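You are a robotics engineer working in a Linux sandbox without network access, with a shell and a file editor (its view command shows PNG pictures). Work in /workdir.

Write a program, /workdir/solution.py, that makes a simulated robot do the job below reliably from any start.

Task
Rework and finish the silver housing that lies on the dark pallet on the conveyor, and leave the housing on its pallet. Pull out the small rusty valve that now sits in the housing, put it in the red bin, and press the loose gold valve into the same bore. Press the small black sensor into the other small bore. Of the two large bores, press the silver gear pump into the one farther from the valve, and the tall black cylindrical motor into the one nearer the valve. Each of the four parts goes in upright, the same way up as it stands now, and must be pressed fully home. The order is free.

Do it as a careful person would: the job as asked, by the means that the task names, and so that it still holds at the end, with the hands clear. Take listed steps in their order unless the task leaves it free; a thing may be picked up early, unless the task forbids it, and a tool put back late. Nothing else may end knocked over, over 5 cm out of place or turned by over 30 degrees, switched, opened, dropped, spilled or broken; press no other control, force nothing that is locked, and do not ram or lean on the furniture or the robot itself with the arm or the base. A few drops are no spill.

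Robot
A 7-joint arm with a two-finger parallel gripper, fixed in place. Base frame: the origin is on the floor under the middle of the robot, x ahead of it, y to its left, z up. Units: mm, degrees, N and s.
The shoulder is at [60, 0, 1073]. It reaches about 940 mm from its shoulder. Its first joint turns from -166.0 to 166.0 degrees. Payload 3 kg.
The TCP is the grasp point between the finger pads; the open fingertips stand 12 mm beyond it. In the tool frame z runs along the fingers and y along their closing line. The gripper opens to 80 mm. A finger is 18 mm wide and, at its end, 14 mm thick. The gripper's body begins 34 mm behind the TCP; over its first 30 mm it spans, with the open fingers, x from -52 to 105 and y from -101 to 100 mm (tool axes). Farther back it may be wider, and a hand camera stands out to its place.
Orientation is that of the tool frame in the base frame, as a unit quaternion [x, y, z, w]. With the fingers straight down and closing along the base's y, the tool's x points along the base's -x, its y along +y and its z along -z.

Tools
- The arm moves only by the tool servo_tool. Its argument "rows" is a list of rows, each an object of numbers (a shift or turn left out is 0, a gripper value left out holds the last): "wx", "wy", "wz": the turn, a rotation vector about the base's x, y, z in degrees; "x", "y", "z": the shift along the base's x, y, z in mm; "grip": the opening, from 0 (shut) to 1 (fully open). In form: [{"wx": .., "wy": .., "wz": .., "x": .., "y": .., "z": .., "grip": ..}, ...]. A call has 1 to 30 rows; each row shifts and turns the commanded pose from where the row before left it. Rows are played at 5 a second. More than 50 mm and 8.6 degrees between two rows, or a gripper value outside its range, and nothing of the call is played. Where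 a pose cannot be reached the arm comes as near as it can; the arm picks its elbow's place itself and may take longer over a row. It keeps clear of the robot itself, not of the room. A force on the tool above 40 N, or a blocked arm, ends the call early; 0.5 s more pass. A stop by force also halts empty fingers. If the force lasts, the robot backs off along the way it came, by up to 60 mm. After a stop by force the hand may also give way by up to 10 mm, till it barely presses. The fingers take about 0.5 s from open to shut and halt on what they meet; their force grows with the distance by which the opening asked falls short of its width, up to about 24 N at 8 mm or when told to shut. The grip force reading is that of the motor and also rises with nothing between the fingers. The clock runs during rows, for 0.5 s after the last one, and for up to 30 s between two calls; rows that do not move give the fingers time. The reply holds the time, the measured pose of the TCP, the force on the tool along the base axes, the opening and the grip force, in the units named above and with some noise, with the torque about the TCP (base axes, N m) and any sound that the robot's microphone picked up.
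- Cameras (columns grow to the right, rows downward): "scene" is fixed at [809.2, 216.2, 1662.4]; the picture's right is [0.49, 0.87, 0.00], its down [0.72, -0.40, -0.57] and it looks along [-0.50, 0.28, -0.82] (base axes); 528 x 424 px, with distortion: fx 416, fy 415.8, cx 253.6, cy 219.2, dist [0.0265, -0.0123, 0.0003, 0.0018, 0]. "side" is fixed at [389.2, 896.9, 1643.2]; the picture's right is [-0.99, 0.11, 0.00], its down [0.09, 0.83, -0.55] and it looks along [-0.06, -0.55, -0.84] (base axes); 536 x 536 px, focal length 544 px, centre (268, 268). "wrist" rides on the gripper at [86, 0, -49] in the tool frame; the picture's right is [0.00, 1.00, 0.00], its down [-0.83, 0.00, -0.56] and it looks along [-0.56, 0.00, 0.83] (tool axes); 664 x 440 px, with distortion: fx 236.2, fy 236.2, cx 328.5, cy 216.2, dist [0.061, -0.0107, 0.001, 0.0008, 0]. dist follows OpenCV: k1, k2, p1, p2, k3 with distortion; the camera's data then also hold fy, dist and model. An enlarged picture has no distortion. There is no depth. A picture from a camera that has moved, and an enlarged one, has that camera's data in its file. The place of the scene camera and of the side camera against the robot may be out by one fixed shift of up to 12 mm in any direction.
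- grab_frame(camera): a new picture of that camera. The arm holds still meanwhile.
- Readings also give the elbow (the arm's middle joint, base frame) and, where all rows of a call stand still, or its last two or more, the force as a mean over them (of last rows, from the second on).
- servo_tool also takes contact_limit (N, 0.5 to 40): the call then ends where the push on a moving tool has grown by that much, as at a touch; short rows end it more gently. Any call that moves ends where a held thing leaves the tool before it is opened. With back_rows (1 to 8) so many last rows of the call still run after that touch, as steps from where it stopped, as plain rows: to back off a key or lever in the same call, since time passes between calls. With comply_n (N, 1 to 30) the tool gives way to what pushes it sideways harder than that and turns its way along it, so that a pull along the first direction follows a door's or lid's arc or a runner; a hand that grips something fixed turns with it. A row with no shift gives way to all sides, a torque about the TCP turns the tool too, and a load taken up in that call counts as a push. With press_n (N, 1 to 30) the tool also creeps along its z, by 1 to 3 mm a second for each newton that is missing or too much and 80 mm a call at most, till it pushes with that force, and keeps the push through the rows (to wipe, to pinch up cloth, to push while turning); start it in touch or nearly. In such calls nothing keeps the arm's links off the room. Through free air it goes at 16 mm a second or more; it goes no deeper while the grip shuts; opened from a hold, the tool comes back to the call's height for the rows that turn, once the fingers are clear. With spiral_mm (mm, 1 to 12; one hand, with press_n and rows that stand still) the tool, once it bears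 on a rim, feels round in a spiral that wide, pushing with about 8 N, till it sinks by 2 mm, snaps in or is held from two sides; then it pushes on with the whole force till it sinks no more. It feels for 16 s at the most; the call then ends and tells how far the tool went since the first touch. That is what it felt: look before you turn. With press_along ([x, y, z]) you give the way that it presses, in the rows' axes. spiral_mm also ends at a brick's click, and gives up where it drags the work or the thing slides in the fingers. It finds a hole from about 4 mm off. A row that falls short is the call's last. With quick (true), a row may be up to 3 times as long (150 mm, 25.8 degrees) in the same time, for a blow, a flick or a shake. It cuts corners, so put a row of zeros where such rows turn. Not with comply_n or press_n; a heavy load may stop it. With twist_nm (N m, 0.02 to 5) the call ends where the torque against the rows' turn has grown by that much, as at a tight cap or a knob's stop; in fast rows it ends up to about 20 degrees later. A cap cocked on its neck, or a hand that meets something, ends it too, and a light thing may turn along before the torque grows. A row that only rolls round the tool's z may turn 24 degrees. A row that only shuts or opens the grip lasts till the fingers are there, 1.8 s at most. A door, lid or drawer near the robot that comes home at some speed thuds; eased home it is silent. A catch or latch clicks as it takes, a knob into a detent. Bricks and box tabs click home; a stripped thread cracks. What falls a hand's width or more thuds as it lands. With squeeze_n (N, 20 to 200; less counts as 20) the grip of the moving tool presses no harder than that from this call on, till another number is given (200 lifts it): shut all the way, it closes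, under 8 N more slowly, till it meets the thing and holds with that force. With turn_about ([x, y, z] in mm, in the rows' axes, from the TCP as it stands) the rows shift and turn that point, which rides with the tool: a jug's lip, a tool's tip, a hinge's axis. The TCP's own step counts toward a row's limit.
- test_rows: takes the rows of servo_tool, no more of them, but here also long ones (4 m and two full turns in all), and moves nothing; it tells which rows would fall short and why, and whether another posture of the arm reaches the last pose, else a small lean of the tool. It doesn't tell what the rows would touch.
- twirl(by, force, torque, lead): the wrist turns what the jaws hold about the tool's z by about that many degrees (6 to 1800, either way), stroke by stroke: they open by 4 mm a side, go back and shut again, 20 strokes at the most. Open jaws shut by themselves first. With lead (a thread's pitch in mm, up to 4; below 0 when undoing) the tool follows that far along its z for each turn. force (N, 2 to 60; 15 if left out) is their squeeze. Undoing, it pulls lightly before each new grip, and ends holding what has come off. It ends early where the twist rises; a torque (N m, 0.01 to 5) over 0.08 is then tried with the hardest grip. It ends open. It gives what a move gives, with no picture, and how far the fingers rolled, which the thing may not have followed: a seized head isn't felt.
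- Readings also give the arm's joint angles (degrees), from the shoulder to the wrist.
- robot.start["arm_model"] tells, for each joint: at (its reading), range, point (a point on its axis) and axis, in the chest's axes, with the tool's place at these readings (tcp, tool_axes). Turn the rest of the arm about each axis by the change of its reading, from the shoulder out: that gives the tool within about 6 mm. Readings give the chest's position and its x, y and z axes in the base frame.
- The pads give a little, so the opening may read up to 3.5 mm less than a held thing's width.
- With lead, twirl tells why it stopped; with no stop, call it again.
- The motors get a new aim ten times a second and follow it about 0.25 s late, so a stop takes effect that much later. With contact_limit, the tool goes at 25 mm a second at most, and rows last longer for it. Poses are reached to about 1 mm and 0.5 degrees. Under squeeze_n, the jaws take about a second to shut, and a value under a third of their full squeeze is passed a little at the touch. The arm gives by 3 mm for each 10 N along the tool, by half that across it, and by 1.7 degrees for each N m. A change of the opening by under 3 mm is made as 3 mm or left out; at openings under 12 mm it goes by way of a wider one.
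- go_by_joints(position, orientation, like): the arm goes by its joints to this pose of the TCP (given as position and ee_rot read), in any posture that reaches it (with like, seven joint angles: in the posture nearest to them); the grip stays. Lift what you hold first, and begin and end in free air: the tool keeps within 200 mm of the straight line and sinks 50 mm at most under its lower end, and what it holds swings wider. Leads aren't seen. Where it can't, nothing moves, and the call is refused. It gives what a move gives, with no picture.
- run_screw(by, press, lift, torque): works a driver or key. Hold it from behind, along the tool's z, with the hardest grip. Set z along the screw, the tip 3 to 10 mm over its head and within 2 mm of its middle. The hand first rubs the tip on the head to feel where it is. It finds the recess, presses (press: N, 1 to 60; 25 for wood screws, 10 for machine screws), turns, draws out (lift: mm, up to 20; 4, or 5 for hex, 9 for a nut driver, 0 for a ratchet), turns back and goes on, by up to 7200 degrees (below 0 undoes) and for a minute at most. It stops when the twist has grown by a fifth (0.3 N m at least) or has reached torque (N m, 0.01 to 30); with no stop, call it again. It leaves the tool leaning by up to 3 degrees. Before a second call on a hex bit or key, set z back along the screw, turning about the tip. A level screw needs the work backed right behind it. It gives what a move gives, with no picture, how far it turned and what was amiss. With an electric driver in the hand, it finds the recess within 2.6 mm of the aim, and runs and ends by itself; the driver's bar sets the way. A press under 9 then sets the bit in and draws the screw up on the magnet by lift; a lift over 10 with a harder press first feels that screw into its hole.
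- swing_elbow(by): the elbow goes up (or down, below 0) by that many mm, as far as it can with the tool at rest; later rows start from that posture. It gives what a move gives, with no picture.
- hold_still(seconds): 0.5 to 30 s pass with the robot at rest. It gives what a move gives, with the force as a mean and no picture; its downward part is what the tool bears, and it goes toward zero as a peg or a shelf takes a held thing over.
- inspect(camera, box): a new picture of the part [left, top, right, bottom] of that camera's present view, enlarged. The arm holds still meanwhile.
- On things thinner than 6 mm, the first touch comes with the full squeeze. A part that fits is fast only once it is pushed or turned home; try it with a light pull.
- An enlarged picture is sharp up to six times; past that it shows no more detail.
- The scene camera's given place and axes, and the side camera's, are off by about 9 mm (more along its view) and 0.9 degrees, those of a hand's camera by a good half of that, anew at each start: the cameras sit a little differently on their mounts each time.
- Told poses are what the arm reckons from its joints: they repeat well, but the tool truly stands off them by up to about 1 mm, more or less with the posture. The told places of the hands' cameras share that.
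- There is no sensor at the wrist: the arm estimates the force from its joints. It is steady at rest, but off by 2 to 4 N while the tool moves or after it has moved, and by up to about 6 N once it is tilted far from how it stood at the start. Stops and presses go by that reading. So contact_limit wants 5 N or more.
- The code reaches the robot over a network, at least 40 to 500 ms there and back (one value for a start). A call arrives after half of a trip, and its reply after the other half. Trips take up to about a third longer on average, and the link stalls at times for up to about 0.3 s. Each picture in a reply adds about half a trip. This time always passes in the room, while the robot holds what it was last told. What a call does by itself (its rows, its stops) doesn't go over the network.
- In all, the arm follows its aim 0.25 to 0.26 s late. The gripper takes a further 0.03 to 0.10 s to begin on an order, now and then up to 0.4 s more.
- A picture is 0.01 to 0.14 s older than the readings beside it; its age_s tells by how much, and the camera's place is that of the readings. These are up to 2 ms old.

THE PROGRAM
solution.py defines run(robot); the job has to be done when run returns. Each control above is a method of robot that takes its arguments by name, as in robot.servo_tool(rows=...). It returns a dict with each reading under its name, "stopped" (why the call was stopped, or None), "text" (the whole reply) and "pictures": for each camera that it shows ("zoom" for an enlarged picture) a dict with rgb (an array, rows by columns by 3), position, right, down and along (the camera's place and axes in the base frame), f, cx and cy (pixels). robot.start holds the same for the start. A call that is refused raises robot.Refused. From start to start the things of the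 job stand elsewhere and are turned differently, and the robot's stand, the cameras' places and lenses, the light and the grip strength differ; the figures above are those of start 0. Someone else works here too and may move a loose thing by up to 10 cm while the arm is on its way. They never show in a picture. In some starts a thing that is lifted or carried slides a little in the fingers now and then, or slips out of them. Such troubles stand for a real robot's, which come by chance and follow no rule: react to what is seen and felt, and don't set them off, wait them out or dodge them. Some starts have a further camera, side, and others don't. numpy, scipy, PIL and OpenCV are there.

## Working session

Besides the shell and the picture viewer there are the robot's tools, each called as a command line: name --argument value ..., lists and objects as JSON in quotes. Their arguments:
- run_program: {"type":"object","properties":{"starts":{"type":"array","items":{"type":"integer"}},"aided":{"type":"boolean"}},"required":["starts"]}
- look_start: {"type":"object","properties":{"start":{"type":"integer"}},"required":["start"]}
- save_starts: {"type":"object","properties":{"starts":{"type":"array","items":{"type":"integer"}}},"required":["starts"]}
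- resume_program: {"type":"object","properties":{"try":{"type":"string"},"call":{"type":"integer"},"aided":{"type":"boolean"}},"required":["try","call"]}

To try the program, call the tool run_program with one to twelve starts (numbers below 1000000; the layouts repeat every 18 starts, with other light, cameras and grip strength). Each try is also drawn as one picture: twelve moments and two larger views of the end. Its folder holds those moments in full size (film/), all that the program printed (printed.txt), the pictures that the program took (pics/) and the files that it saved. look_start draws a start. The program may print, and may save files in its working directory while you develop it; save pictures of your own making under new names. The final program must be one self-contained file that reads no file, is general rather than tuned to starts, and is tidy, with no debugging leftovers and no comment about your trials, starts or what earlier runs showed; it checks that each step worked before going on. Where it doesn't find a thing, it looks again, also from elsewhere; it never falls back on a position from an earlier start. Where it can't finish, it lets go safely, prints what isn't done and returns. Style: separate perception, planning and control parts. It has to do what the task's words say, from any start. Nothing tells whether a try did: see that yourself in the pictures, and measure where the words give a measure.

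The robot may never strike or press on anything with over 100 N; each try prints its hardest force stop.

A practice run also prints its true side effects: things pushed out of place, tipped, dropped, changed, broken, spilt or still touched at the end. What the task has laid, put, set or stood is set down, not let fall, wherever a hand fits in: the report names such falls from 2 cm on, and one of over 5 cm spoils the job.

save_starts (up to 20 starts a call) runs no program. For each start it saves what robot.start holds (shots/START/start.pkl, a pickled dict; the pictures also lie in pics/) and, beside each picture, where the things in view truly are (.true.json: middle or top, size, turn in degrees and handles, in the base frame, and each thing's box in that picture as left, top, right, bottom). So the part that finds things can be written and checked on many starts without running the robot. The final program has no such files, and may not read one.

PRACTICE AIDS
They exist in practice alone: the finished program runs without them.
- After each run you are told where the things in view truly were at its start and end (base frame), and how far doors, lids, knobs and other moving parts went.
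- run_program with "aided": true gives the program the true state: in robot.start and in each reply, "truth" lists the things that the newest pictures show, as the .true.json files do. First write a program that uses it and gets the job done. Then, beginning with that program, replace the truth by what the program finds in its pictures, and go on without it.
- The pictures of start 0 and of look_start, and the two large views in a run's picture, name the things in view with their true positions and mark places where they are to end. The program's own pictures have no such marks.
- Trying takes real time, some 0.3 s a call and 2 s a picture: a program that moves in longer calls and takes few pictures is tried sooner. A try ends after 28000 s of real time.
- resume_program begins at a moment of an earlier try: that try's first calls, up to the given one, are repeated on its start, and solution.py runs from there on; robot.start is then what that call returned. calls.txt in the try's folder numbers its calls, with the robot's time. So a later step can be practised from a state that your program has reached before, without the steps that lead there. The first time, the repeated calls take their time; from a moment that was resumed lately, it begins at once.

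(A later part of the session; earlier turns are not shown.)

```bash
cd /workdir; cat src/e_job.py
```

```text
# ======================================================================================
# The job
# ======================================================================================

HOME_TOLERANCE = 1.5
WIDTH_TOLERANCE = 6.0
SEARCHES = 3               # of the whole workplace for a part that has gone missing
# Where the foot is tried, from the bore's middle, when it catches on the rim.
PECKS = np.vstack([NO_SHIFT, ring(1.8, 0, 6)[[0, 3, 1, 4, 2, 5]], ring(3.5, 0, 8)])


class Job:
    """What looking and working share: the robot, the world and the part in the hand."""

    def __init__(self, robot):
        self.arm = Arm(robot)
        self.cameras = Cameras(robot, self.arm)
        self.world = None
        self.part = self.grasp = None

    @property
    def held_frame(self):
        return self.arm.pose @ self.grasp.held

    def holding_at(self, frame):
        """The tool's pose that puts the held part at this pose."""
        return frame @ inverse(self.grasp.held)

    def follow_route(self, goal):
        load = None if self.part is None else self.part.corners(self.grasp.held)
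        for waypoint in route(self.world, self.arm.pose, goal, load):
            self.arm.move(waypoint, 35 if load is None else 22)

    def untwist(self):
        """Withdraws the hand as far as the arm can, and there gives the arm a fresh posture."""
        rest = rest_pose(self.world)
        with suppress(OutOfReach):
            self.follow_route(shifted(self.arm.pose, rest[:3, 3] - self.arm.pose[:3, 3]))
        self.arm.untwist(rest)

    def travel(self, goal):
        """Goes up and across to a pose over the goal."""
        try:
            self.follow_route(goal)
        except OutOfReach:
            self.untwist()
            self.follow_route(goal)


class Scout:
    """Moves the hand camera about to keep the world up to date."""

    def __init__(self, job):
        self.job, self.arm, self.cameras = job, job.arm, job.cameras
        self.sightings = []
        self.survey_poses = []
        self.last_survey = {}      # for each part, the last pictures in which it was in its place
        self.searches = Counter()

    @property
    def world(self):
        return self.job.world

    def spot_housing(self):
        """A rough pose of the housing from any camera. Moves the arm while none shows it."""
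        for lookout in (self.arm.pose, *lookouts(self.arm.pose)):
            self.arm.move(lookout)
            views = {name: self.cameras.wide(name) for name in self.cameras.first}
            for height in USUAL_HEIGHTS:
                guesses = [(score, name, guess) for name, view in views.items()
                           for score, guess in spot_housing(view, height)]
                for _, name, guess in sorted(guesses, key=lambda entry: -entry[0])[:3]:
                    view = self.cameras.close_up(carry(guess, HOUSING.corners), 40, name)
                    support, frame = sight_housing(view, guess)
                    if support > SURE:
                        return frame
        raise Setback("the housing is not in sight")

    def find_housing(self):
        """Locates the housing and, by looking at it from several sides, the hand camera."""
        rough = self.spot_housing()
        self.job.world, self.sightings = self.world or World(), []
        self.world.locate(rough)
        visited = 0
        while visited < len(poses := calibration_poses(self.world)):
            self.job.travel(poses[visited])
            visited += 1
            corners = carry(self.world.housing, HOUSING.rim_corners)
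            view = self.cameras.close_up(corners, 25 if self.sightings else 70)
            support, frame = sight_housing(view, self.world.housing)
            if support > SURE:
                if not self.sightings:
                    self.world.locate(frame)
                self.sightings.append((view, view.project(carry(frame, HOUSING.rim_corners))))
        self.calibrate(height_doubt=30)

    def calibrate(self, height_doubt):
        if len(self.sightings) >= 3:
            support, housing, mount = calibrate(self.sightings, self.world.housing,
                                                self.cameras.mount, height_doubt)
            if support > SURE:
                self.world.locate(housing)
                self.cameras.mount = mount
                return
        self.sightings = []
        raise Setback("the views of the housing do not agree")

    def check_housing(self, others=()):
        """Follows a small shift of the housing. Tells whether it is still seen there."""
        view = self.cameras.close_up(carry(self.world.housing, HOUSING.rim_corners), 12)
        support, frame = fit_pose(HOUSING, self.world.housing, [view], RESTING,
                                  [*self.world.blockers(but=HOUSING), *others], blur=0.3)
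        if support > SURE:
            self.world.housing = frame
        return support > SURE

    def share_seen(self, part, frame, tool):
        lens = self.cameras.lens(tool=tool)
        return lens.share_in_view(part.shape, frame, self.world.blockers(but=part))

    def viewpoints(self, part, frame):
        """Poses from which the part would show well: the present one if it will do, then others."""
        enough = 0.55 if self.world.is_seated(frame) else 0.8
        if self.share_seen(part, frame, self.arm.pose) > enough:
            yield self.arm.pose
        head = carry(frame, part.height * UP)
        poses = viewing_poses(self.world, head, (0, 45, -45, 90, -90, 135), 170, 25)
        yield from sorted(poses or ring_of_views(self.world, head),
                          key=lambda tool: -round(self.share_seen(part, frame, tool), 1))

    def sight(self, part, guess):
        """Takes a close look for the part about the guess, from where the hand is."""
        view = self.cameras.close_up(part.corners(guess), 8)
        return sight_part(part, guess, [view], self.world.blockers(but=part))

    def examine(self, part, guess):
        """Notes the part's pose if it is seen about the guess, and tells whether it was."""
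        for tool in itertools.islice(self.viewpoints(part, guess), 2):
            if gap(tool, self.arm.pose) > 1:
                self.job.travel(tool)
            support, frame = self.sight(part, guess)
            if support > SURE:
                self.world.parts[part] = frame
                return True
        return False

    def examine_spot(self, part, spot):
        """Looks from three sides for the part near this point, however it may lie."""
        proxy = upright(spot - part.shape.middle / 2)
        poses = sorted(ring_of_views(self.world, spot),
                       key=lambda tool: -round(1.5 * self.share_seen(part, proxy, tool)))
        views = []
        for tool in poses[:3]:
            self.job.travel(tool)
            views.append(self.cameras.close_up(spot[None], part.height / 2 + 30))
        if not views:
            return 0, proxy
        support, frame = sight_fallen(part, spot, views, self.world.blockers(but=part),
                                      self.world.is_taken)
        return support, settled(self.world, part, frame)

    def check_part(self, part):
        """Looks for the part at its place, from which it may have rolled if it does not stand."""
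        known = self.world.parts[part]
        if self.examine(part, known):
            return
        self.world.remove(part)
        if not stands(known):
            support, frame = self.examine_spot(part, part.middle(known))
            if support > CERTAIN:
                self.world.parts[part] = frame

    def survey(self):
        """Wide pictures of the workplace, from the same poses each time."""
        self.survey_poses = self.survey_poses or survey_poses(self.world)
        views = []
        for tool in self.survey_poses:
            self.job.travel(tool)
            self.arm.move(tool, tolerance=1)
            views.append(self.cameras.wide())
        return views

    def take_stock(self):
        """Checks that everything is where it was, and searches for what is not."""
        for tool in self.overviews((0, 45, 90))[:1] if self.sightings else ():
            self.job.travel(tool)
        if not (self.sightings and self.world.bores and self.check_housing()):
            self.find_housing()
        world = self.world
        for part in list(world.parts):
            if not (part is OLD_VALVE and world.in_bin(part)):
                self.check_part(part)
        if not (world.in_order() or self.find_bin() or world.bin is not None):
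            raise Setback("the red bin is not in sight")
        self.search_standing((0, 90), world.supports()[:1])
        survey, confirmed = self.survey(), set(world.parts)
        for part in world.missing():
            if part in self.last_survey and self.searches[part] < SEARCHES:
                self.searches[part] += 1
                self.search_changes(part, survey)
        self.search_standing((-60, 45, 150), world.supports())
        for part, frame in world.parts.items():
            self.searches[part] = 0
            if part in confirmed or stands(frame):
                self.last_survey[part] = survey

    def search_changes(self, part, survey):
        """Looks for a lost part where the pictures have changed since it was in its place."""
        world = self.world
        last = part.middle(world.last_rest[part])
        changes = spot_changes(part, self.last_survey[part], survey, resting_points(world, part))
        spots = sorted(itertools.islice(changes, 2 + 4 * self.searches[part]),
                       key=lambda spot: np.linalg.norm((spot - last)[:2]) < part.radius + 8)
        best_support = SURE
        for spot in (*spots, last):
            support, frame = self.examine_spot(part, spot)
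            if support > best_support:
                best_support, found = support, frame
            if support > CERTAIN:
                break
        if best_support > SURE:
            world.parts[part] = found

    def overviews(self, sides):
        middle = carry(self.world.conveyor, 40 * UP)
        return viewing_poses(self.world, middle, sides, 290, 20)

    def search_standing(self, sides, supports):
        """Looks for missing parts that stand on these supports or in their bores."""
        views = []
        for tool in self.overviews(sides) if self.world.missing() else ():
            self.job.travel(tool)
            views.append(self.cameras.wide())
        for part in self.world.missing() if views else ():
            any(self.examine(part, guess) for guess in self.guesses(part, views, supports))

    def guesses(self, part, views, supports):
        world = self.world
        if part is OLD_VALVE and not world.bores:
            for bore in SMALL_BORES:
                world.assign_bores(bore)
                yield world.seat(bore)
            world.bores = {}
            return
        found = []
        for level in {round(support.top) for support in supports}:
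            centre = at_height(world.housing, level)[:3, 3]
            found += spot_standing(part, views, centre, partial(standing_room, world, supports))
        for _, guess in heapq.nlargest(3, found, key=lambda entry: entry[0]):
            yield guess
        if part in world.bores and not world.is_taken(part.middle(world.seat(world.bores[part]))):
            yield world.seat(world.bores[part])

    def check_bin(self, guess, others=()):
        view = self.cameras.close_up(carry(guess, BIN.corners), 20)
        support, frame = sight_bin(guess, view, others)
        if support > SURE:
            self.world.bin = frame
        return support > SURE

    def bin_guesses(self):
        """Where to look for the bin: where it was, where a camera sees red, along the line."""
        line = shifted(self.world.conveyor, -TRAY_DEPTH * UP)
        if self.world.bin is not None:
            yield self.world.bin[:3, 3]
        for name in self.cameras.first:
            for guess in spot_bin(self.cameras.wide(name), line[2, 3]):
                along, across, _ = carry(inverse(line), guess[:3, 3])
                if abs(across) < 120:
                    yield carry(line, (along, 0, 0))
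        yield from carry(line, block((300, 500, -300, -500), (0,), (0,)))

    def find_bin(self):
        for place in self.bin_guesses():
            for tool in viewing_poses(self.world, place, (0, -45, 45), 270, 15)[:2]:
                self.job.travel(tool)
                if any(map(self.check_bin, spot_bin(self.cameras.wide(), place[2]))):
                    return True
        return False


class Fitter:
    """Handles the parts."""

    def __init__(self, job, scout):
        self.job, self.scout, self.arm = job, scout, job.arm
        self.height_felt = False
        self.failed = []           # the tool's poses in grasps that have failed

    @property
    def world(self):
        return self.job.world

    def touch(self, part, point, force, depth):
        """Pushes shut fingertips down on this point. Gives the height at which they stop."""
        tool = pressing_pose(self.world, part, point, self.arm.pose)
        if tool is None:
            raise NoRoom("the fingertips have no room to press")
        self.job.travel(tool)
        self.arm.grip(0)
        self.arm.move(shifted(tool, 12 * UP), 20, tolerance=0.8)
        self.arm.feel(shifted(tool, -depth * UP), force, 1.5)
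        height = self.arm.pose[2, 3] - tip_depth(self.arm.pose)
        self.arm.move(shifted(tool, 20 * UP), 15, tolerance=5)
        return height

    def feel_height(self):
        """Settles the housing's height, which pictures tell least well, by touching a rim."""
        bore = self.world.bores[SENSOR]
        rim = carry(self.world.seat(bore), STEM_LENGTH * UP)
        rise = self.touch(None, rim, TOUCH, 10) - rim[2]
        if abs(rise) < 6:
            self.world.locate(shifted(self.world.housing, rise * UP))
            self.world.parts = {part: shifted(frame, rise * UP)
                                for part, frame in self.world.parts.items()}
            self.scout.calibrate(height_doubt=0.01)

    def choose(self, options, in_hand=False):
        """The first of the moves that the arm itself finds within its reach."""
        refused = set()
        for move in itertools.islice(options, 3000):
            grasp, release = move.grasp.tool, move.release
            keys = posture_key(grasp), posture_key(grasp) + posture_key(release)
            if refused.isdisjoint(keys):
                approach = [] if in_hand else [*route(self.world, self.arm.pose, grasp), grasp]
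                carried = [shifted(grasp, 60 * UP), shifted(release, 60 * UP), release]
                if self.arm.can_follow(approach + carried[in_hand:]):
                    return move
                refused.add(keys[in_hand or self.arm.can_follow(approach)])
            if len(refused) > 60:
                break
        raise NoRoom("no grasp has room and is within reach")

    def aim(self, part, grasp):
        """The grasp, corrected by a look from where the hand is."""
        known = self.world.parts[part]
        if self.scout.share_seen(part, known, self.arm.pose) < 0.45:
            return grasp
        support, frame = self.scout.sight(part, known)
        shift = self.job.cameras.lens().visible_shift(part.middle(known), part.middle(frame))
        if support < LIKELY or np.linalg.norm(shift) > 3:
            raise Setback(f"the {part.name} is no longer where it was")
        self.world.parts[part] = shifted(known, shift)
        return replace(grasp, tool=shifted(grasp.tool, shift))

    def over(self, part, tool):
        """This pose of the tool, raised until the fingertips are clear of the part."""
        top = footprint(part, self.world.parts[part]).top
        return at_height(tool, top + 12 + tip_depth(tool) + 40 * abs(tool[2, 1]))

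    def feel_down(self, part, tool):
        if not self.arm.feel(tool, step=3):
            self.arm.move(tool, 4, tolerance=0.6)
        elif gap(self.arm.pose, tool) > 3:
            raise Setback(f"the hand met something on its way down to the {part.name}")

    def pick(self, part, grasp):
        self.failed.append(grasp.tool)
        self.job.travel(grasp.tool)
        grasp = self.aim(part, grasp)
        self.arm.grip(grasp.opening)
        if stands(self.world.parts[part]):
            self.arm.move(self.over(part, grasp.tool), 25, tolerance=1)
        else:
            self.feel_down(part, self.over(part, grasp.tool))
        grasp = self.aim(part, grasp)
        self.feel_down(part, grasp.tool)
        self.arm.grip(0)
        if abs(self.arm.opening - grasp.width) > WIDTH_TOLERANCE:
            self.arm.grip(grasp.opening)
            raise Setback(f"the fingers have not closed on the {part.name} as planned")
        self.failed.pop()
        self.world.remove(part)
        self.job.part = part
        self.job.grasp = replace(grasp, held=inverse(self.arm.pose) @ grasp.tool @ grasp.held)
        self.arm.move(shifted(grasp.tool, (STEM_LENGTH + 7) * UP), 8)
        self.check_hold()

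    def check_hold(self):
        """Measures how the part sits in the fingers. Tells whether it has swung there."""
        part, grasp, tool = self.job.part, self.job.grasp, self.arm.pose
        if not self.holds():
            raise Setback(f"the {part.name} is not in the fingers")
        held, others = grasp.held, self.world.blockers()
        for most_swing, needed in ((12, SURE), (60, CERTAIN)):
            corners = np.vstack([part.corners(tool @ pose(turn=(0, swing, 0)) @ grasp.held)
                                 for swing in (12 - most_swing, 0, most_swing - 12)])
            view = self.job.cameras.close_up(np.vstack([corners, corners - 15 * UP]), 3)
            support, seen = sight_held(part, tool, grasp.held, view, others, most_swing)
            if support > needed:
                held = seen
                break
        self.job.grasp = replace(grasp, tool=tool, held=held, cost=0)
        return grasp.held[:3, 2] @ held[:3, 2] < np.cos(np.radians(3))

    def holds(self):
        return abs(self.arm.opening - self.job.grasp.width) < WIDTH_TOLERANCE

    def plan_release(self, targets):
        """The best of the targets for the part as it is held now."""
        part, grasp = self.job.part, replace(self.job.grasp, tool=self.arm.pose)
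        options = moves(self.world, part, [grasp], targets(self.world, part, self.job.held_frame),
                        in_hand=True)
        return self.choose(options, in_hand=True).target

    def bring_over(self, targets):
        """Carries the part until it is over a target, planning anew if it swings in the fingers."""
        for _ in range(3):
            target = self.plan_release(targets)
            self.job.travel(self.job.holding_at(shifted(target.frame, STEM_LENGTH * UP)))
            if not self.check_hold():
                return target
        raise Setback(f"the {self.job.part.name} keeps swinging in the fingers")

    def let_go(self):
        part = self.job.part
        self.world.parts[part] = self.job.held_frame
        self.job.part = None
        self.arm.grip(self.job.grasp.loosened(part))
        self.arm.move(self.over(part, self.arm.pose), 10, tolerance=5)

    def set_down(self, frame):
        """Lowers the held part to this pose or until it is borne, and lets go."""
        self.arm.move(self.job.holding_at(shifted(frame, 20 * UP)), 15, tolerance=1)
        self.arm.feel(self.job.holding_at(shifted(frame, -4 * UP)), step=2.5)
        self.let_go()

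    def insert(self, target):
        """Finds the bore with the held part's foot and pushes the part in."""
        job, part = self.job, self.job.part
        seat = self.world.seat(self.world.bores[part])
        rim = seat[2, 3] + STEM_LENGTH
        self.arm.move(job.holding_at(at_height(target, rim + 15)), 15, tolerance=1)
        self.check_hold()
        if not self.scout.check_housing([(part.shape, job.held_frame)]):
            raise Setback("the housing is no longer where it was")
        shift = self.world.seat(self.world.bores[part])[:3, 3] - seat[:3, 3]
        for peck in PECKS:
            place = shifted(target, shift + peck)
            self.arm.move(job.holding_at(at_height(place, rim + 4)), 4, tolerance=0.5)
            self.arm.feel(job.holding_at(shifted(place, -6 * UP)))
            self.check_hold()
            if job.held_frame[2, 3] < rim - 8:
                self.let_go()
                self.world.parts[part] = shifted(at_height(target, seat[2, 3]), shift)
                return
        raise Setback(f"the {part.name} does not enter its bore")

    def press_home(self, part):
        seat = self.world.seat(self.world.bores[part])
        home = carry(seat, part.height * UP)
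        shortfalls = (self.touch(part, home, force, STEM_LENGTH) - home[2] for force in PRESSES)
        if not any(-4 < short < HOME_TOLERANCE for short in shortfalls):
            raise Setback(f"the {part.name} is not home")
        self.world.parts[part] = upright(seat[:3, 3], yaw_of(self.world.parts[part]))
        self.world.pressed.add(part)

    def discard(self, target):
        """Checks the bin under the held part, sets the part down in it and looks that it is in."""
        part, expected = self.job.part, self.world.bin
        seen = self.scout.check_bin(expected, [(part.shape, self.job.held_frame)])
        if not (seen or self.scout.find_bin()):
            raise Setback("the red bin is no longer in sight")
        if not seen or gap(expected, self.world.bin) > 2.5:
            target = self.bring_over(bin_targets)
        self.set_down(target.frame)
        self.scout.check_part(part)

    def plan_move(self, part, targets):
        """The best way to bring the part to one of the targets, or None."""
        options = grasps(part, self.world.parts[part], self.failed)
        with suppress(NoRoom):
            return self.choose(moves(self.world, part, options, targets))

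    def make_room(self, part):
        """Sets aside another part that keeps the hand from this one, if there is such a part."""
        for other in self.world.in_the_way(part):
            targets = clearing_targets(self.world, part, other)
            if move := self.plan_move(other, targets):
                self.pick(other, move.grasp)
                self.set_down(self.bring_over(lambda *_: targets).frame)
                return True
        return False

    def work_on(self, part):
        """Puts the part where the job wants it, or else sees to it that it can be taken better."""
        if not self.height_felt:
            self.height_felt = True
            self.feel_height()
        if part is OLD_VALVE or not self.world.in_bore(part):
            move = self.plan_move(part, all_targets(self.world, part, self.world.parts[part]))
            if (move is None or move.cost > WORTH_CLEARING) and self.make_room(part):
                return
            if move is None:
                raise NoRoom(f"the hand has no room to take the {part.name}")
            self.pick(part, move.grasp)
            target = self.bring_over(all_targets)
            if not target.final:
                return self.set_down(target.frame)
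            if part is OLD_VALVE:
                return self.discard(target)
            self.insert(target.frame)
        self.press_home(part)

    def empty_hand(self):
        """Sets down what the hand still holds, draws it up and opens it."""
        job = self.job
        if job.part is not None:
            self.arm.grip(0)
        if job.part is not None and self.holds():
            with suppress(NoRoom):
                self.arm.move(shifted(self.arm.pose, 30 * UP), 10, tolerance=10)
                self.set_down(self.bring_over(spare_targets).frame)
        if job.part is not None and self.arm.opening > 5:
            self.arm.feel(shifted(self.arm.pose, -300 * UP), step=3)
            self.arm.grip(min(self.arm.opening + 12, FULL_OPENING))
        job.part = None
        if job.world is not None:
            job.travel(self.arm.pose)
            if self.arm.twisted:
                job.untwist()
        self.arm.grip(FULL_OPENING)


def run(robot):
    job = Job(robot)
    scout = Scout(job)
    fitter = Fitter(job, scout)
    agenda = Agenda()
    while agenda.begin_round():
        try:
            fitter.empty_hand()
            scout.take_stock()
            if part := agenda.take_next(job.world):
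                fitter.work_on(part)
                agenda.note_success()
        except (Setback, robot.Refused) as setback:
            print(f"Setback: {setback}")
            agenda.note_setback(setback)
    with suppress(Setback, robot.Refused):
        fitter.empty_hand()
    undone = [part.name for part in ALL_PARTS if not (job.world and job.world.is_done(part))]
    print("Not done: " + ", ".join(undone) if undone else "The housing is finished.")
```

```bash
cd /workdir; cat src/a_model.py
```

```text
"""Reworks a hydraulic housing: swaps its valve and fits the sensor, the pump and the motor.

The file has five parts: geometry and models, perception, planning, control and the job.
Lengths are in mm, angles in degrees and forces in N. A pose is a 4 x 4 matrix.
"""
import heapq
import itertools
from collections import Counter
from contextlib import suppress
from dataclasses import dataclass, field, replace
from functools import cached_property, lru_cache, partial

import cv2
import numpy as np
from scipy.fft import fft2, ifft2
from scipy.optimize import least_squares, minimize
from scipy.spatial import ConvexHull
from scipy.spatial.transform import Rotation

# ======================================================================================
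# Geometry and models
# ======================================================================================

UP = np.array([0.0, 0.0, 1.0])


def pose(position=(0, 0, 0), turn=(0, 0, 0)):
    """The pose with this origin, turned by this rotation vector."""
    result = np.eye(4)
    result[:3, :3] = Rotation.from_rotvec(np.array(turn, float), degrees=True).as_matrix()
    result[:3, 3] = position
    return result


def upright(position, yaw=0.0):
    return pose(position, (0, 0, yaw))


def carry(frame, points):
    return np.asarray(points, float) @ frame[:3, :3].T + frame[:3, 3]


def inverse(frame):
    return np.linalg.inv(frame)


def shifted(frame, by):
    result = frame.copy()
    result[:3, 3] += by
    return result


def at_height(frame, z):
    return shifted(frame, UP * (z - frame[2, 3]))


def turned(frame, pivot, turn):
    """The pose turned about this point by this rotation vector."""
    return pose(pivot, turn) @ shifted(frame, -pivot)


def gap(first, second):
    return float(np.linalg.norm(first[:3, 3] - second[:3, 3]))


def bearing(vector):
    return float(np.degrees(np.arctan2(vector[1], vector[0])))


def yaw_of(frame):
    return bearing(frame[:3, 0])


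def lean_of(frame):
    return float(np.degrees(np.arccos(np.clip(frame[2, 2], -1, 1))))


def stands(frame):
    return lean_of(frame) < 6


def turn_between(start, end):
    return Rotation.from_matrix(end[:3, :3] @ start[:3, :3].T).as_rotvec(degrees=True)


def wrap(angle, low=-180.0):
    return (angle - low) % 360.0 + low


def ring(radius, z, sides=24, centre=(0, 0)):
    angle = np.arange(sides) * 2 * np.pi / sides
    return np.c_[centre[0] + radius * np.cos(angle), centre[1] + radius * np.sin(angle),
                 np.full(sides, z)]


def cylinder(radius, bottom, top, sides=24, centre=(0, 0)):
    return np.vstack([ring(radius, bottom, sides, centre), ring(radius, top, sides, centre)])


def block(xs, ys, zs):
    return np.array(list(itertools.product(xs, ys, zs)), float)


def bevelled_block(half_x, half_y, bottom, top, bevel):
    x, y = (-half_x, half_x), (-half_y, half_y)
    inner_x, inner_y = (bevel - half_x, half_x - bevel), (bevel - half_y, half_y - bevel)
    inner_z = (bottom + bevel, top - bevel)
    return np.vstack([block(x, inner_y, inner_z), block(inner_x, y, inner_z),
                      block(inner_x, inner_y, (bottom, top))])


def hexagon(radius, bottom, top, bevel):
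    return np.vstack([cylinder(radius - bevel, bottom, top, 6),
                      cylinder(radius, bottom + bevel, top - bevel, 6)])


def surface_points(solids, spacing):
    """Points spread over the faces of convex solids, with all their corners."""
    points = []
    for corners in solids:
        for triangle in corners[ConvexHull(corners).simplices]:
            count = int(np.linalg.norm(np.ptp(triangle, axis=0)) / spacing) + 2
            shares = block(*[np.linspace(0, 1, count)] * 2, (0,))
            shares[:, 2] = 1 - shares.sum(1)
            points.append(shares[shares[:, 2] > -1e-9] @ triangle)
    points = np.vstack(points)
    _, kept = np.unique(np.round(points / spacing), axis=0, return_index=True)
    return np.vstack([points[kept], *solids])


class Shape:
    """How a thing looks that is made of convex solids, each given by its corners."""

    CREASE = np.cos(np.radians(25))

    def __init__(self, *solids, spacing=1.5):
        self.corners = np.vstack(solids)
        self.middle = UP * self.corners[:, 2].max() / 2
        self.planes, samples = [], []
        for corners in solids:
            hull = ConvexHull(corners)
            self.planes.append(np.unique(hull.equations.round(5), axis=0))
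            samples.extend(self._edge_samples(hull, spacing))
        self.points, self.tangents, self.left, self.right = map(np.array, zip(*samples))
        self.creased = (self.left * self.right).sum(1) < self.CREASE

    @staticmethod
    def _edge_samples(hull, spacing):
        normals = hull.equations[:, :3]
        for facet, neighbours in enumerate(hull.neighbors):
            for corner, other in enumerate(neighbours):
                if other > facet and normals[facet] @ normals[other] < 0.9999:
                    start, end = hull.points[np.delete(hull.simplices[facet], corner)]
                    length = np.linalg.norm(end - start)
                    count = max(1, int(length / spacing))
                    for share in (np.arange(count) + 0.5) / count:
                        yield (start + share * (end - start), (end - start) / length,
                               normals[facet], normals[other])

    def hides(self, points, eye):
        """Which of the points lie behind the shape as seen from the eye (shape's frame)."""
        hidden = np.zeros(len(points), bool)
        for planes in self.planes:
            outside = points @ planes[:, :3].T + planes[:, 3] + 0.2
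            rate = (eye - points) @ planes[:, :3].T
            share = -outside / np.where(np.abs(rate) < 1e-9, 1e-9, rate)
            enters = np.where(rate < 0, share, 0).max(1).clip(0)
            leaves = np.where(rate >= 0, share, 1).min(1).clip(None, 1)
            hidden |= enters < leaves
        return hidden

    def outline(self, eye):
        """Points and tangents of the creases and silhouettes that show from the eye."""
        sight = eye - self.points
        left, right = (sight * self.left).sum(1) > 0, (sight * self.right).sum(1) > 0
        shows = np.flatnonzero((left != right) | (left & self.creased))
        shows = shows[~self.hides(self.points[shows], eye)]
        return self.points[shows], self.tangents[shows]

    def layers(self):
        """The level edges that show from above, as (height, points, tangents) for each height."""
        points, tangents = self.outline(1e4 * UP)
        heights = np.where(np.abs(tangents[:, 2]) < 0.1, np.round(points[:, 2]), np.nan)
        groups = [heights == height for height in np.unique(heights[np.isfinite(heights)])]
        return [(points[group, 2].mean(), points[group], tangents[group]) for group in groups]


class Rims(Shape):
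    """The ring faces of the housing's bores: its only edges that are matched."""

    def __init__(self, bores):
        super().__init__(*[cylinder(bore.outer, 0, RIM_HEIGHT, centre=bore.centre)
                           for bore in bores], spacing=50)
        circles = [(bore.centre, radius) for bore in bores for radius in (bore.inner, bore.outer)]
        self.points = np.vstack([ring(radius, RIM_HEIGHT, int(3 * radius), centre)
                                 for centre, radius in circles])
        self.tangents = np.vstack([np.cross(UP, ring(1, 0, int(3 * radius)))
                                   for _, radius in circles])
        self.rim_corners = self.corners[self.corners[:, 2] > 0][::3]

    def outline(self, eye):
        return self.points, self.tangents


@dataclass(frozen=True)
class Bore:
    """A bore in the housing's frame, whose origin is the middle of the housing's underside."""
    centre: tuple
    inner: float
    outer: float


@dataclass(frozen=True, eq=False)
class Part:
    """A part in its own frame: the origin is the middle of its foot, and z is its axis."""
    name: str
    shape: Shape
    stem_radius: float
    radius: float          # of the head, which is all that stands above the stem
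    height: float
    period: float          # it looks alike after this turn about its axis
    closings: range        # the directions along which the fingers may close on it
    width: float           # between the fingers
    tip_heights: tuple     # how far over its foot the fingertips may end, best first
    stations: tuple        # where along its axis it may be taken when it lies, best first

    @property
    def opening(self):
        return min(round(2 * self.radius + 12), FULL_OPENING)

    @cached_property
    def skin(self):
        """Points all over a plain stem and head."""
        stem = cylinder(self.stem_radius, 0, STEM_LENGTH, 12)
        head = cylinder(self.radius, STEM_LENGTH, self.height, 12)
        return surface_points([stem, head], self.radius / 3)

    def middle(self, frame):
        return carry(frame, self.shape.middle)

    def corners(self, frame):
        return carry(frame, self.shape.corners)


RIM_HEIGHT = 50.0
STEM_LENGTH = 28.0
SEAT_HEIGHT = RIM_HEIGHT - STEM_LENGTH
SMALL_BORES = (Bore((58.0, -34.0), 9.2, 14.0), Bore((0.0, -36.0), 9.2, 14.0))
LARGE_BORES = (Bore((-45.0, 5.0), 21.2, 29.9), Bore((35.0, 18.0), 18.2, 26.9))
HOUSING = Rims(SMALL_BORES + LARGE_BORES)

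VALVE_SHAPE = Shape(cylinder(7, 0, 28), cylinder(7.5, 8, 10), cylinder(7.5, 21.3, 23.3),
                    hexagon(11.55, 28, 42.8, 1.2), cylinder(3, 42, 43), spacing=1.0)
SENSOR_SHAPE = Shape(cylinder(6.8, 0, 29), cylinder(7.4, 17.5, 19.3),
                     bevelled_block(11, 10, 28.5, 48.6, 4), hexagon(4.9, 48.6, 52.5, 0.9),
                     bevelled_block(6, 4, 35, 43.5, 1.2) + (0, -10, 0), spacing=1.0)
PUMP_SHAPE = Shape(cylinder(19, 0, 28), cylinder(19.4, 11.5, 14),
                   np.vstack([cylinder(30.9, 29.3, 35.1), ring(29.7, 36.5)]),
                   bevelled_block(25, 22, 36.6, 72.5, 8), cylinder(12, 72, 74),
                   hexagon(7.5, 74, 81.9, 1.4),
                   *[cylinder(3.4, 71, 74.5, 16, (x, y)) for x in (-16, 16) for y in (-13, 13)])
MOTOR_SHAPE = Shape(cylinder(16, 0, 28), cylinder(30.8, 28, 39.7), cylinder(28.8, 39.7, 97.3),
                    np.vstack([cylinder(29.3, 97.3, 107), ring(26.5, 113.3)]),
                    cylinder(11, 113.3, 118.5), hexagon(7.5, 118.5, 126.2, 0.7), spacing=2.5)

VALVE = Part("gold valve", VALVE_SHAPE, stem_radius=7, radius=11.6, height=43, period=60,
             closings=range(30, 360, 60), width=20, tip_heights=(30,), stations=(38, 33, 44))
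OLD_VALVE = replace(VALVE, name="rusty valve")
SENSOR = Part("sensor", SENSOR_SHAPE, stem_radius=7, radius=14, height=53, period=180,
              closings=range(0, 360, 90), width=21, tip_heights=(30, 36), stations=(40, 45, 34))
PUMP = Part("gear pump", PUMP_SHAPE, stem_radius=19, radius=31, height=82, period=180,
            closings=range(0, 360, 90), width=60, tip_heights=(44, 54), stations=(52, 62))
MOTOR = Part("motor", MOTOR_SHAPE, stem_radius=16, radius=32, height=127, period=60,
             closings=range(0, 360, 15), width=60, tip_heights=(87, 96), stations=(96, 104, 70))
NEW_PARTS = (VALVE, SENSOR, PUMP, MOTOR)
ALL_PARTS = (MOTOR, PUMP, SENSOR, VALVE, OLD_VALVE)       # in the order searched for

# The bin's frame has its origin in the middle of its underside and its low front towards -x.
BIN_SOLID = np.vstack([block((-85, 85), (-55, 55), (0, 40)), block((-50, 85), (-55, 55), (78,))])
BIN = Shape(BIN_SOLID, spacing=4)
BIN_WALLS = Shape(BIN_SOLID * (1, 0.02, 1) + (0, 52, 0), BIN_SOLID * (1, 0.02, 1) - (0, 52, 0),
                  block((82, 85), (-55, 55), (0, 78)), block((-85, -82), (-55, 55), (0, 40)),
                  spacing=200)
BIN_FLOOR = 3.5

# The hand, in the tool's frame.
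FULL_OPENING = 80.0
FINGERTIP = 12.0
FINGER_HALF_WIDTH = 9.0
HAND_CAMERA = np.array([86.0, 0.0, -49.0])
PALM = 34.0                # the hand's body begins this far behind the TCP
HAND_BODY = (np.vstack([block((-33, 33), (-95, 95), (-PALM,)),
                        block((-33, 33), (-102, 102), (-110, -44))]),
             block((-53, -29), (-25, 25), (-82, -45)), block((78, 108), (-15, 15), (-84, -49)),
             block((28, 85), (-6, 6), (-100, -68)))
WRIST = (cylinder(46, -200, -105, 12), cylinder(56, -280, -160, 12))


def fingers(opening):
    """The solids of both fingers: a pad, a shank and a slide each."""
    half = opening / 2
    pad = block((-9, 9), (half, half + 14), (-8, FINGERTIP))
    shank = np.vstack([block((-9, 9), (half + 1, half + 15), (-8,)),
                       block((-10.5, 10.5), (half + 1, half + 27), (-PALM, -24))])
    slide = block((-19, 19), (half + 1, half + 27), (-PALM, -23))
    return [solid * (1, side, 1) for solid in (pad, shank, slide) for side in (1, -1)]


@dataclass(frozen=True)
class Column:
    """An upright obstacle over a rectangle that is widened all round by `rounding`."""
    frame: np.ndarray
    half: tuple
    top: float
    rounding: float = 0.0
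    bottom: float = -1e4


def slab(frame, xs, ys, top, bottom=-1e4):
    """The column between these limits in an upright frame."""
    middle = frame @ pose((np.mean(xs), np.mean(ys), 0))
    return Column(middle, (np.ptp(xs) / 2, np.ptp(ys) / 2), frame[2, 3] + top, 0.0,
                  frame[2, 3] + bottom)


def footprint(part, frame):
    """The column that a standing or fallen part takes up."""
    top = part.corners(frame)[:, 2].max()
    half_length = part.height / 2 * np.linalg.norm(frame[:2, 2])
    if half_length < 0.13 * part.height:
        return Column(upright(part.middle(frame)), (half_length, 0), top, part.radius)
    middle = upright(part.middle(frame), bearing(frame[:3, 2]))
    return Column(middle, (half_length + part.radius * abs(frame[2, 2]), part.radius), top)


# The conveyor's frame has its origin under the housing, x along the line and y away from the robot.
USUAL_HEIGHTS = (876, 836, 916, 796, 956)       # of the pallet's top, in the order searched
PALLET_HALF = (120, 125)
PALLET = Shape(block((-119, 119), (-124, 124), (-16, -2)), spacing=300)
TRAY_DEPTH = 66
LINE = (-2000, 2000)


@dataclass
class World:
    """Where things were last seen. A part that is held or lost is not among `parts`."""
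    housing: np.ndarray = None
    conveyor: np.ndarray = None
    parts: dict = field(default_factory=dict)
    bin: np.ndarray = None
    bores: dict = field(default_factory=dict)
    last_rest: dict = field(default_factory=dict)      # of the parts that are held or lost
    pressed: set = field(default_factory=set)

    def locate(self, housing):
        """Sets the housing's pose and, from that, the conveyor's."""
        place, yaw = housing[:3, 3], yaw_of(housing)
        self.housing = housing
        self.conveyor = upright(place, yaw + 90 * round(wrap(bearing(place) - 90 - yaw) / 90))

    def way_to_bin(self):
        return carry(inverse(self.conveyor), self.bin[:3, 3])[0]

    def seat(self, bore):
        """The pose of a part that is home in this bore."""
        return self.housing @ pose((*bore.centre, SEAT_HEIGHT))

    def assign_bores(self, valve_bore):
        nearer, farther = sorted(LARGE_BORES, key=lambda bore: gap(self.seat(bore),
                                                                   self.seat(valve_bore)))
        other, = (bore for bore in SMALL_BORES if bore != valve_bore)
        self.bores = {OLD_VALVE: valve_bore, VALVE: valve_bore, SENSOR: other, PUMP: farther,
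                      MOTOR: nearer}

    def in_bore(self, part):
        if part not in self.parts or part not in self.bores:
            return False
        foot = self.parts[part][:3, 3] - self.seat(self.bores[part])[:3, 3]
        return (np.linalg.norm(foot[:2]) < 5 and foot[2] < STEM_LENGTH - 5
                and lean_of(self.parts[part]) < 15)

    def in_bin(self, part):
        if part not in self.parts or self.bin is None:
            return False
        middle = carry(inverse(self.bin), part.middle(self.parts[part]))
        return all(np.abs(middle) < (82, 52, 40))

    def is_seated(self, frame):
        return any(gap(frame, self.seat(bore)) < 10 for bore in SMALL_BORES + LARGE_BORES)

    def is_taken(self, point):
        """Whether a known part is at this point."""
        return any(np.linalg.norm(part.middle(frame) - point) < part.radius
                   for part, frame in self.parts.items())

    def is_done(self, part):
        return self.in_bin(part) if part is OLD_VALVE else part in self.pressed

    def missing(self):
        return [part for part in ALL_PARTS if part not in self.parts]

    def in_order(self):
        """Whether no part is missing or has fallen where it does not belong."""
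        return not self.missing() and all(stands(frame) or self.is_done(part)
                                          for part, frame in self.parts.items())

    def waiting(self):
        return [part for part in (OLD_VALVE, *NEW_PARTS)
                if self.bores and part in self.parts and not self.is_done(part)]

    def in_the_way(self, part):
        """The other parts that could be set aside: loose ones first, and the tallest first."""
        others = [other for other, frame in self.parts.items()
                  if other is not part and stands(frame) and not self.in_bin(other)]
        return sorted(others, key=lambda other: (other in self.pressed, -other.height))

    def remove(self, part):
        self.last_rest[part] = self.parts.pop(part)
        self.pressed.discard(part)

    def supports(self):
        """The level tops on which a thing can rest, the pallet first."""
        line = self.conveyor
        x, y = PALLET_HALF
        tops = (((-95, 95), -TRAY_DEPTH), ((-130, -95), -16), ((-163, -130), 0), ((95, 130), -16),
                ((130, 163), 0), ((163, 400), -17))
        bin_floor = [] if self.bin is None else [slab(self.bin, (-85, 85), (-55, 55), BIN_FLOOR)]
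        return [slab(line, (-x, x), (-y, y), 0), slab(self.housing, (-85, 85), (-55, 55), 22),
                *(slab(line, LINE, across, top) for across, top in tops), *bin_floor]

    def fixtures(self):
        """All that stands on the conveyor besides the parts."""
        columns = self.supports() + [slab(self.housing, (-100, 100), (-72, 72), 12)]
        columns += [Column(self.seat(bore), (0, 0), self.housing[2, 3] + RIM_HEIGHT, bore.outer)
                    for bore in SMALL_BORES + LARGE_BORES]
        if self.bin is not None:
            columns += [slab(self.bin, (-85, 85), (-55, -50), 78),
                        slab(self.bin, (-85, 85), (50, 55), 78),
                        slab(self.bin, (80, 85), (-55, 55), 78),
                        slab(self.bin, (-85, -80), (-55, 55), 42)]
        return columns

    def machinery(self):
        """What rises behind the conveyor or hangs over it."""
        line = self.conveyor
        return [slab(line, LINE, (240, 1000), 1000), slab(line, (170, 2000), (195, 1000), 1000),
                slab(line, (270, 360), (100, 200), 1000, 330),
                slab(line, (300, 600), (135, 200), 1000, 70),
                slab(line, (-2000, -250), (175, 1000), 1000),
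                slab(line, (-520, -315), (80, 200), 1000, 145)]

    def obstacles(self, but=None):
        return self.fixtures() + [footprint(part, frame) for part, frame in self.parts.items()
                                  if part is not but]

    def blockers(self, but=None):
        """The shapes that may hide a thing, with their poses."""
        shapes = [(part.shape, frame) for part, frame in self.parts.items() if part is not but]
        if but is HOUSING:
            return shapes
        shapes += [(HOUSING, self.housing), (PALLET, self.conveyor)]
        return shapes if self.bin is None else shapes + [(BIN_WALLS, self.bin)]


class Setback(Exception):
    """A step did not go as planned; the job goes on from a fresh look."""


class OutOfReach(Setback):
    """The arm does not get somewhere from its present posture."""


class NoRoom(Setback):
    """A part cannot be handled while the others are where they are."""
```

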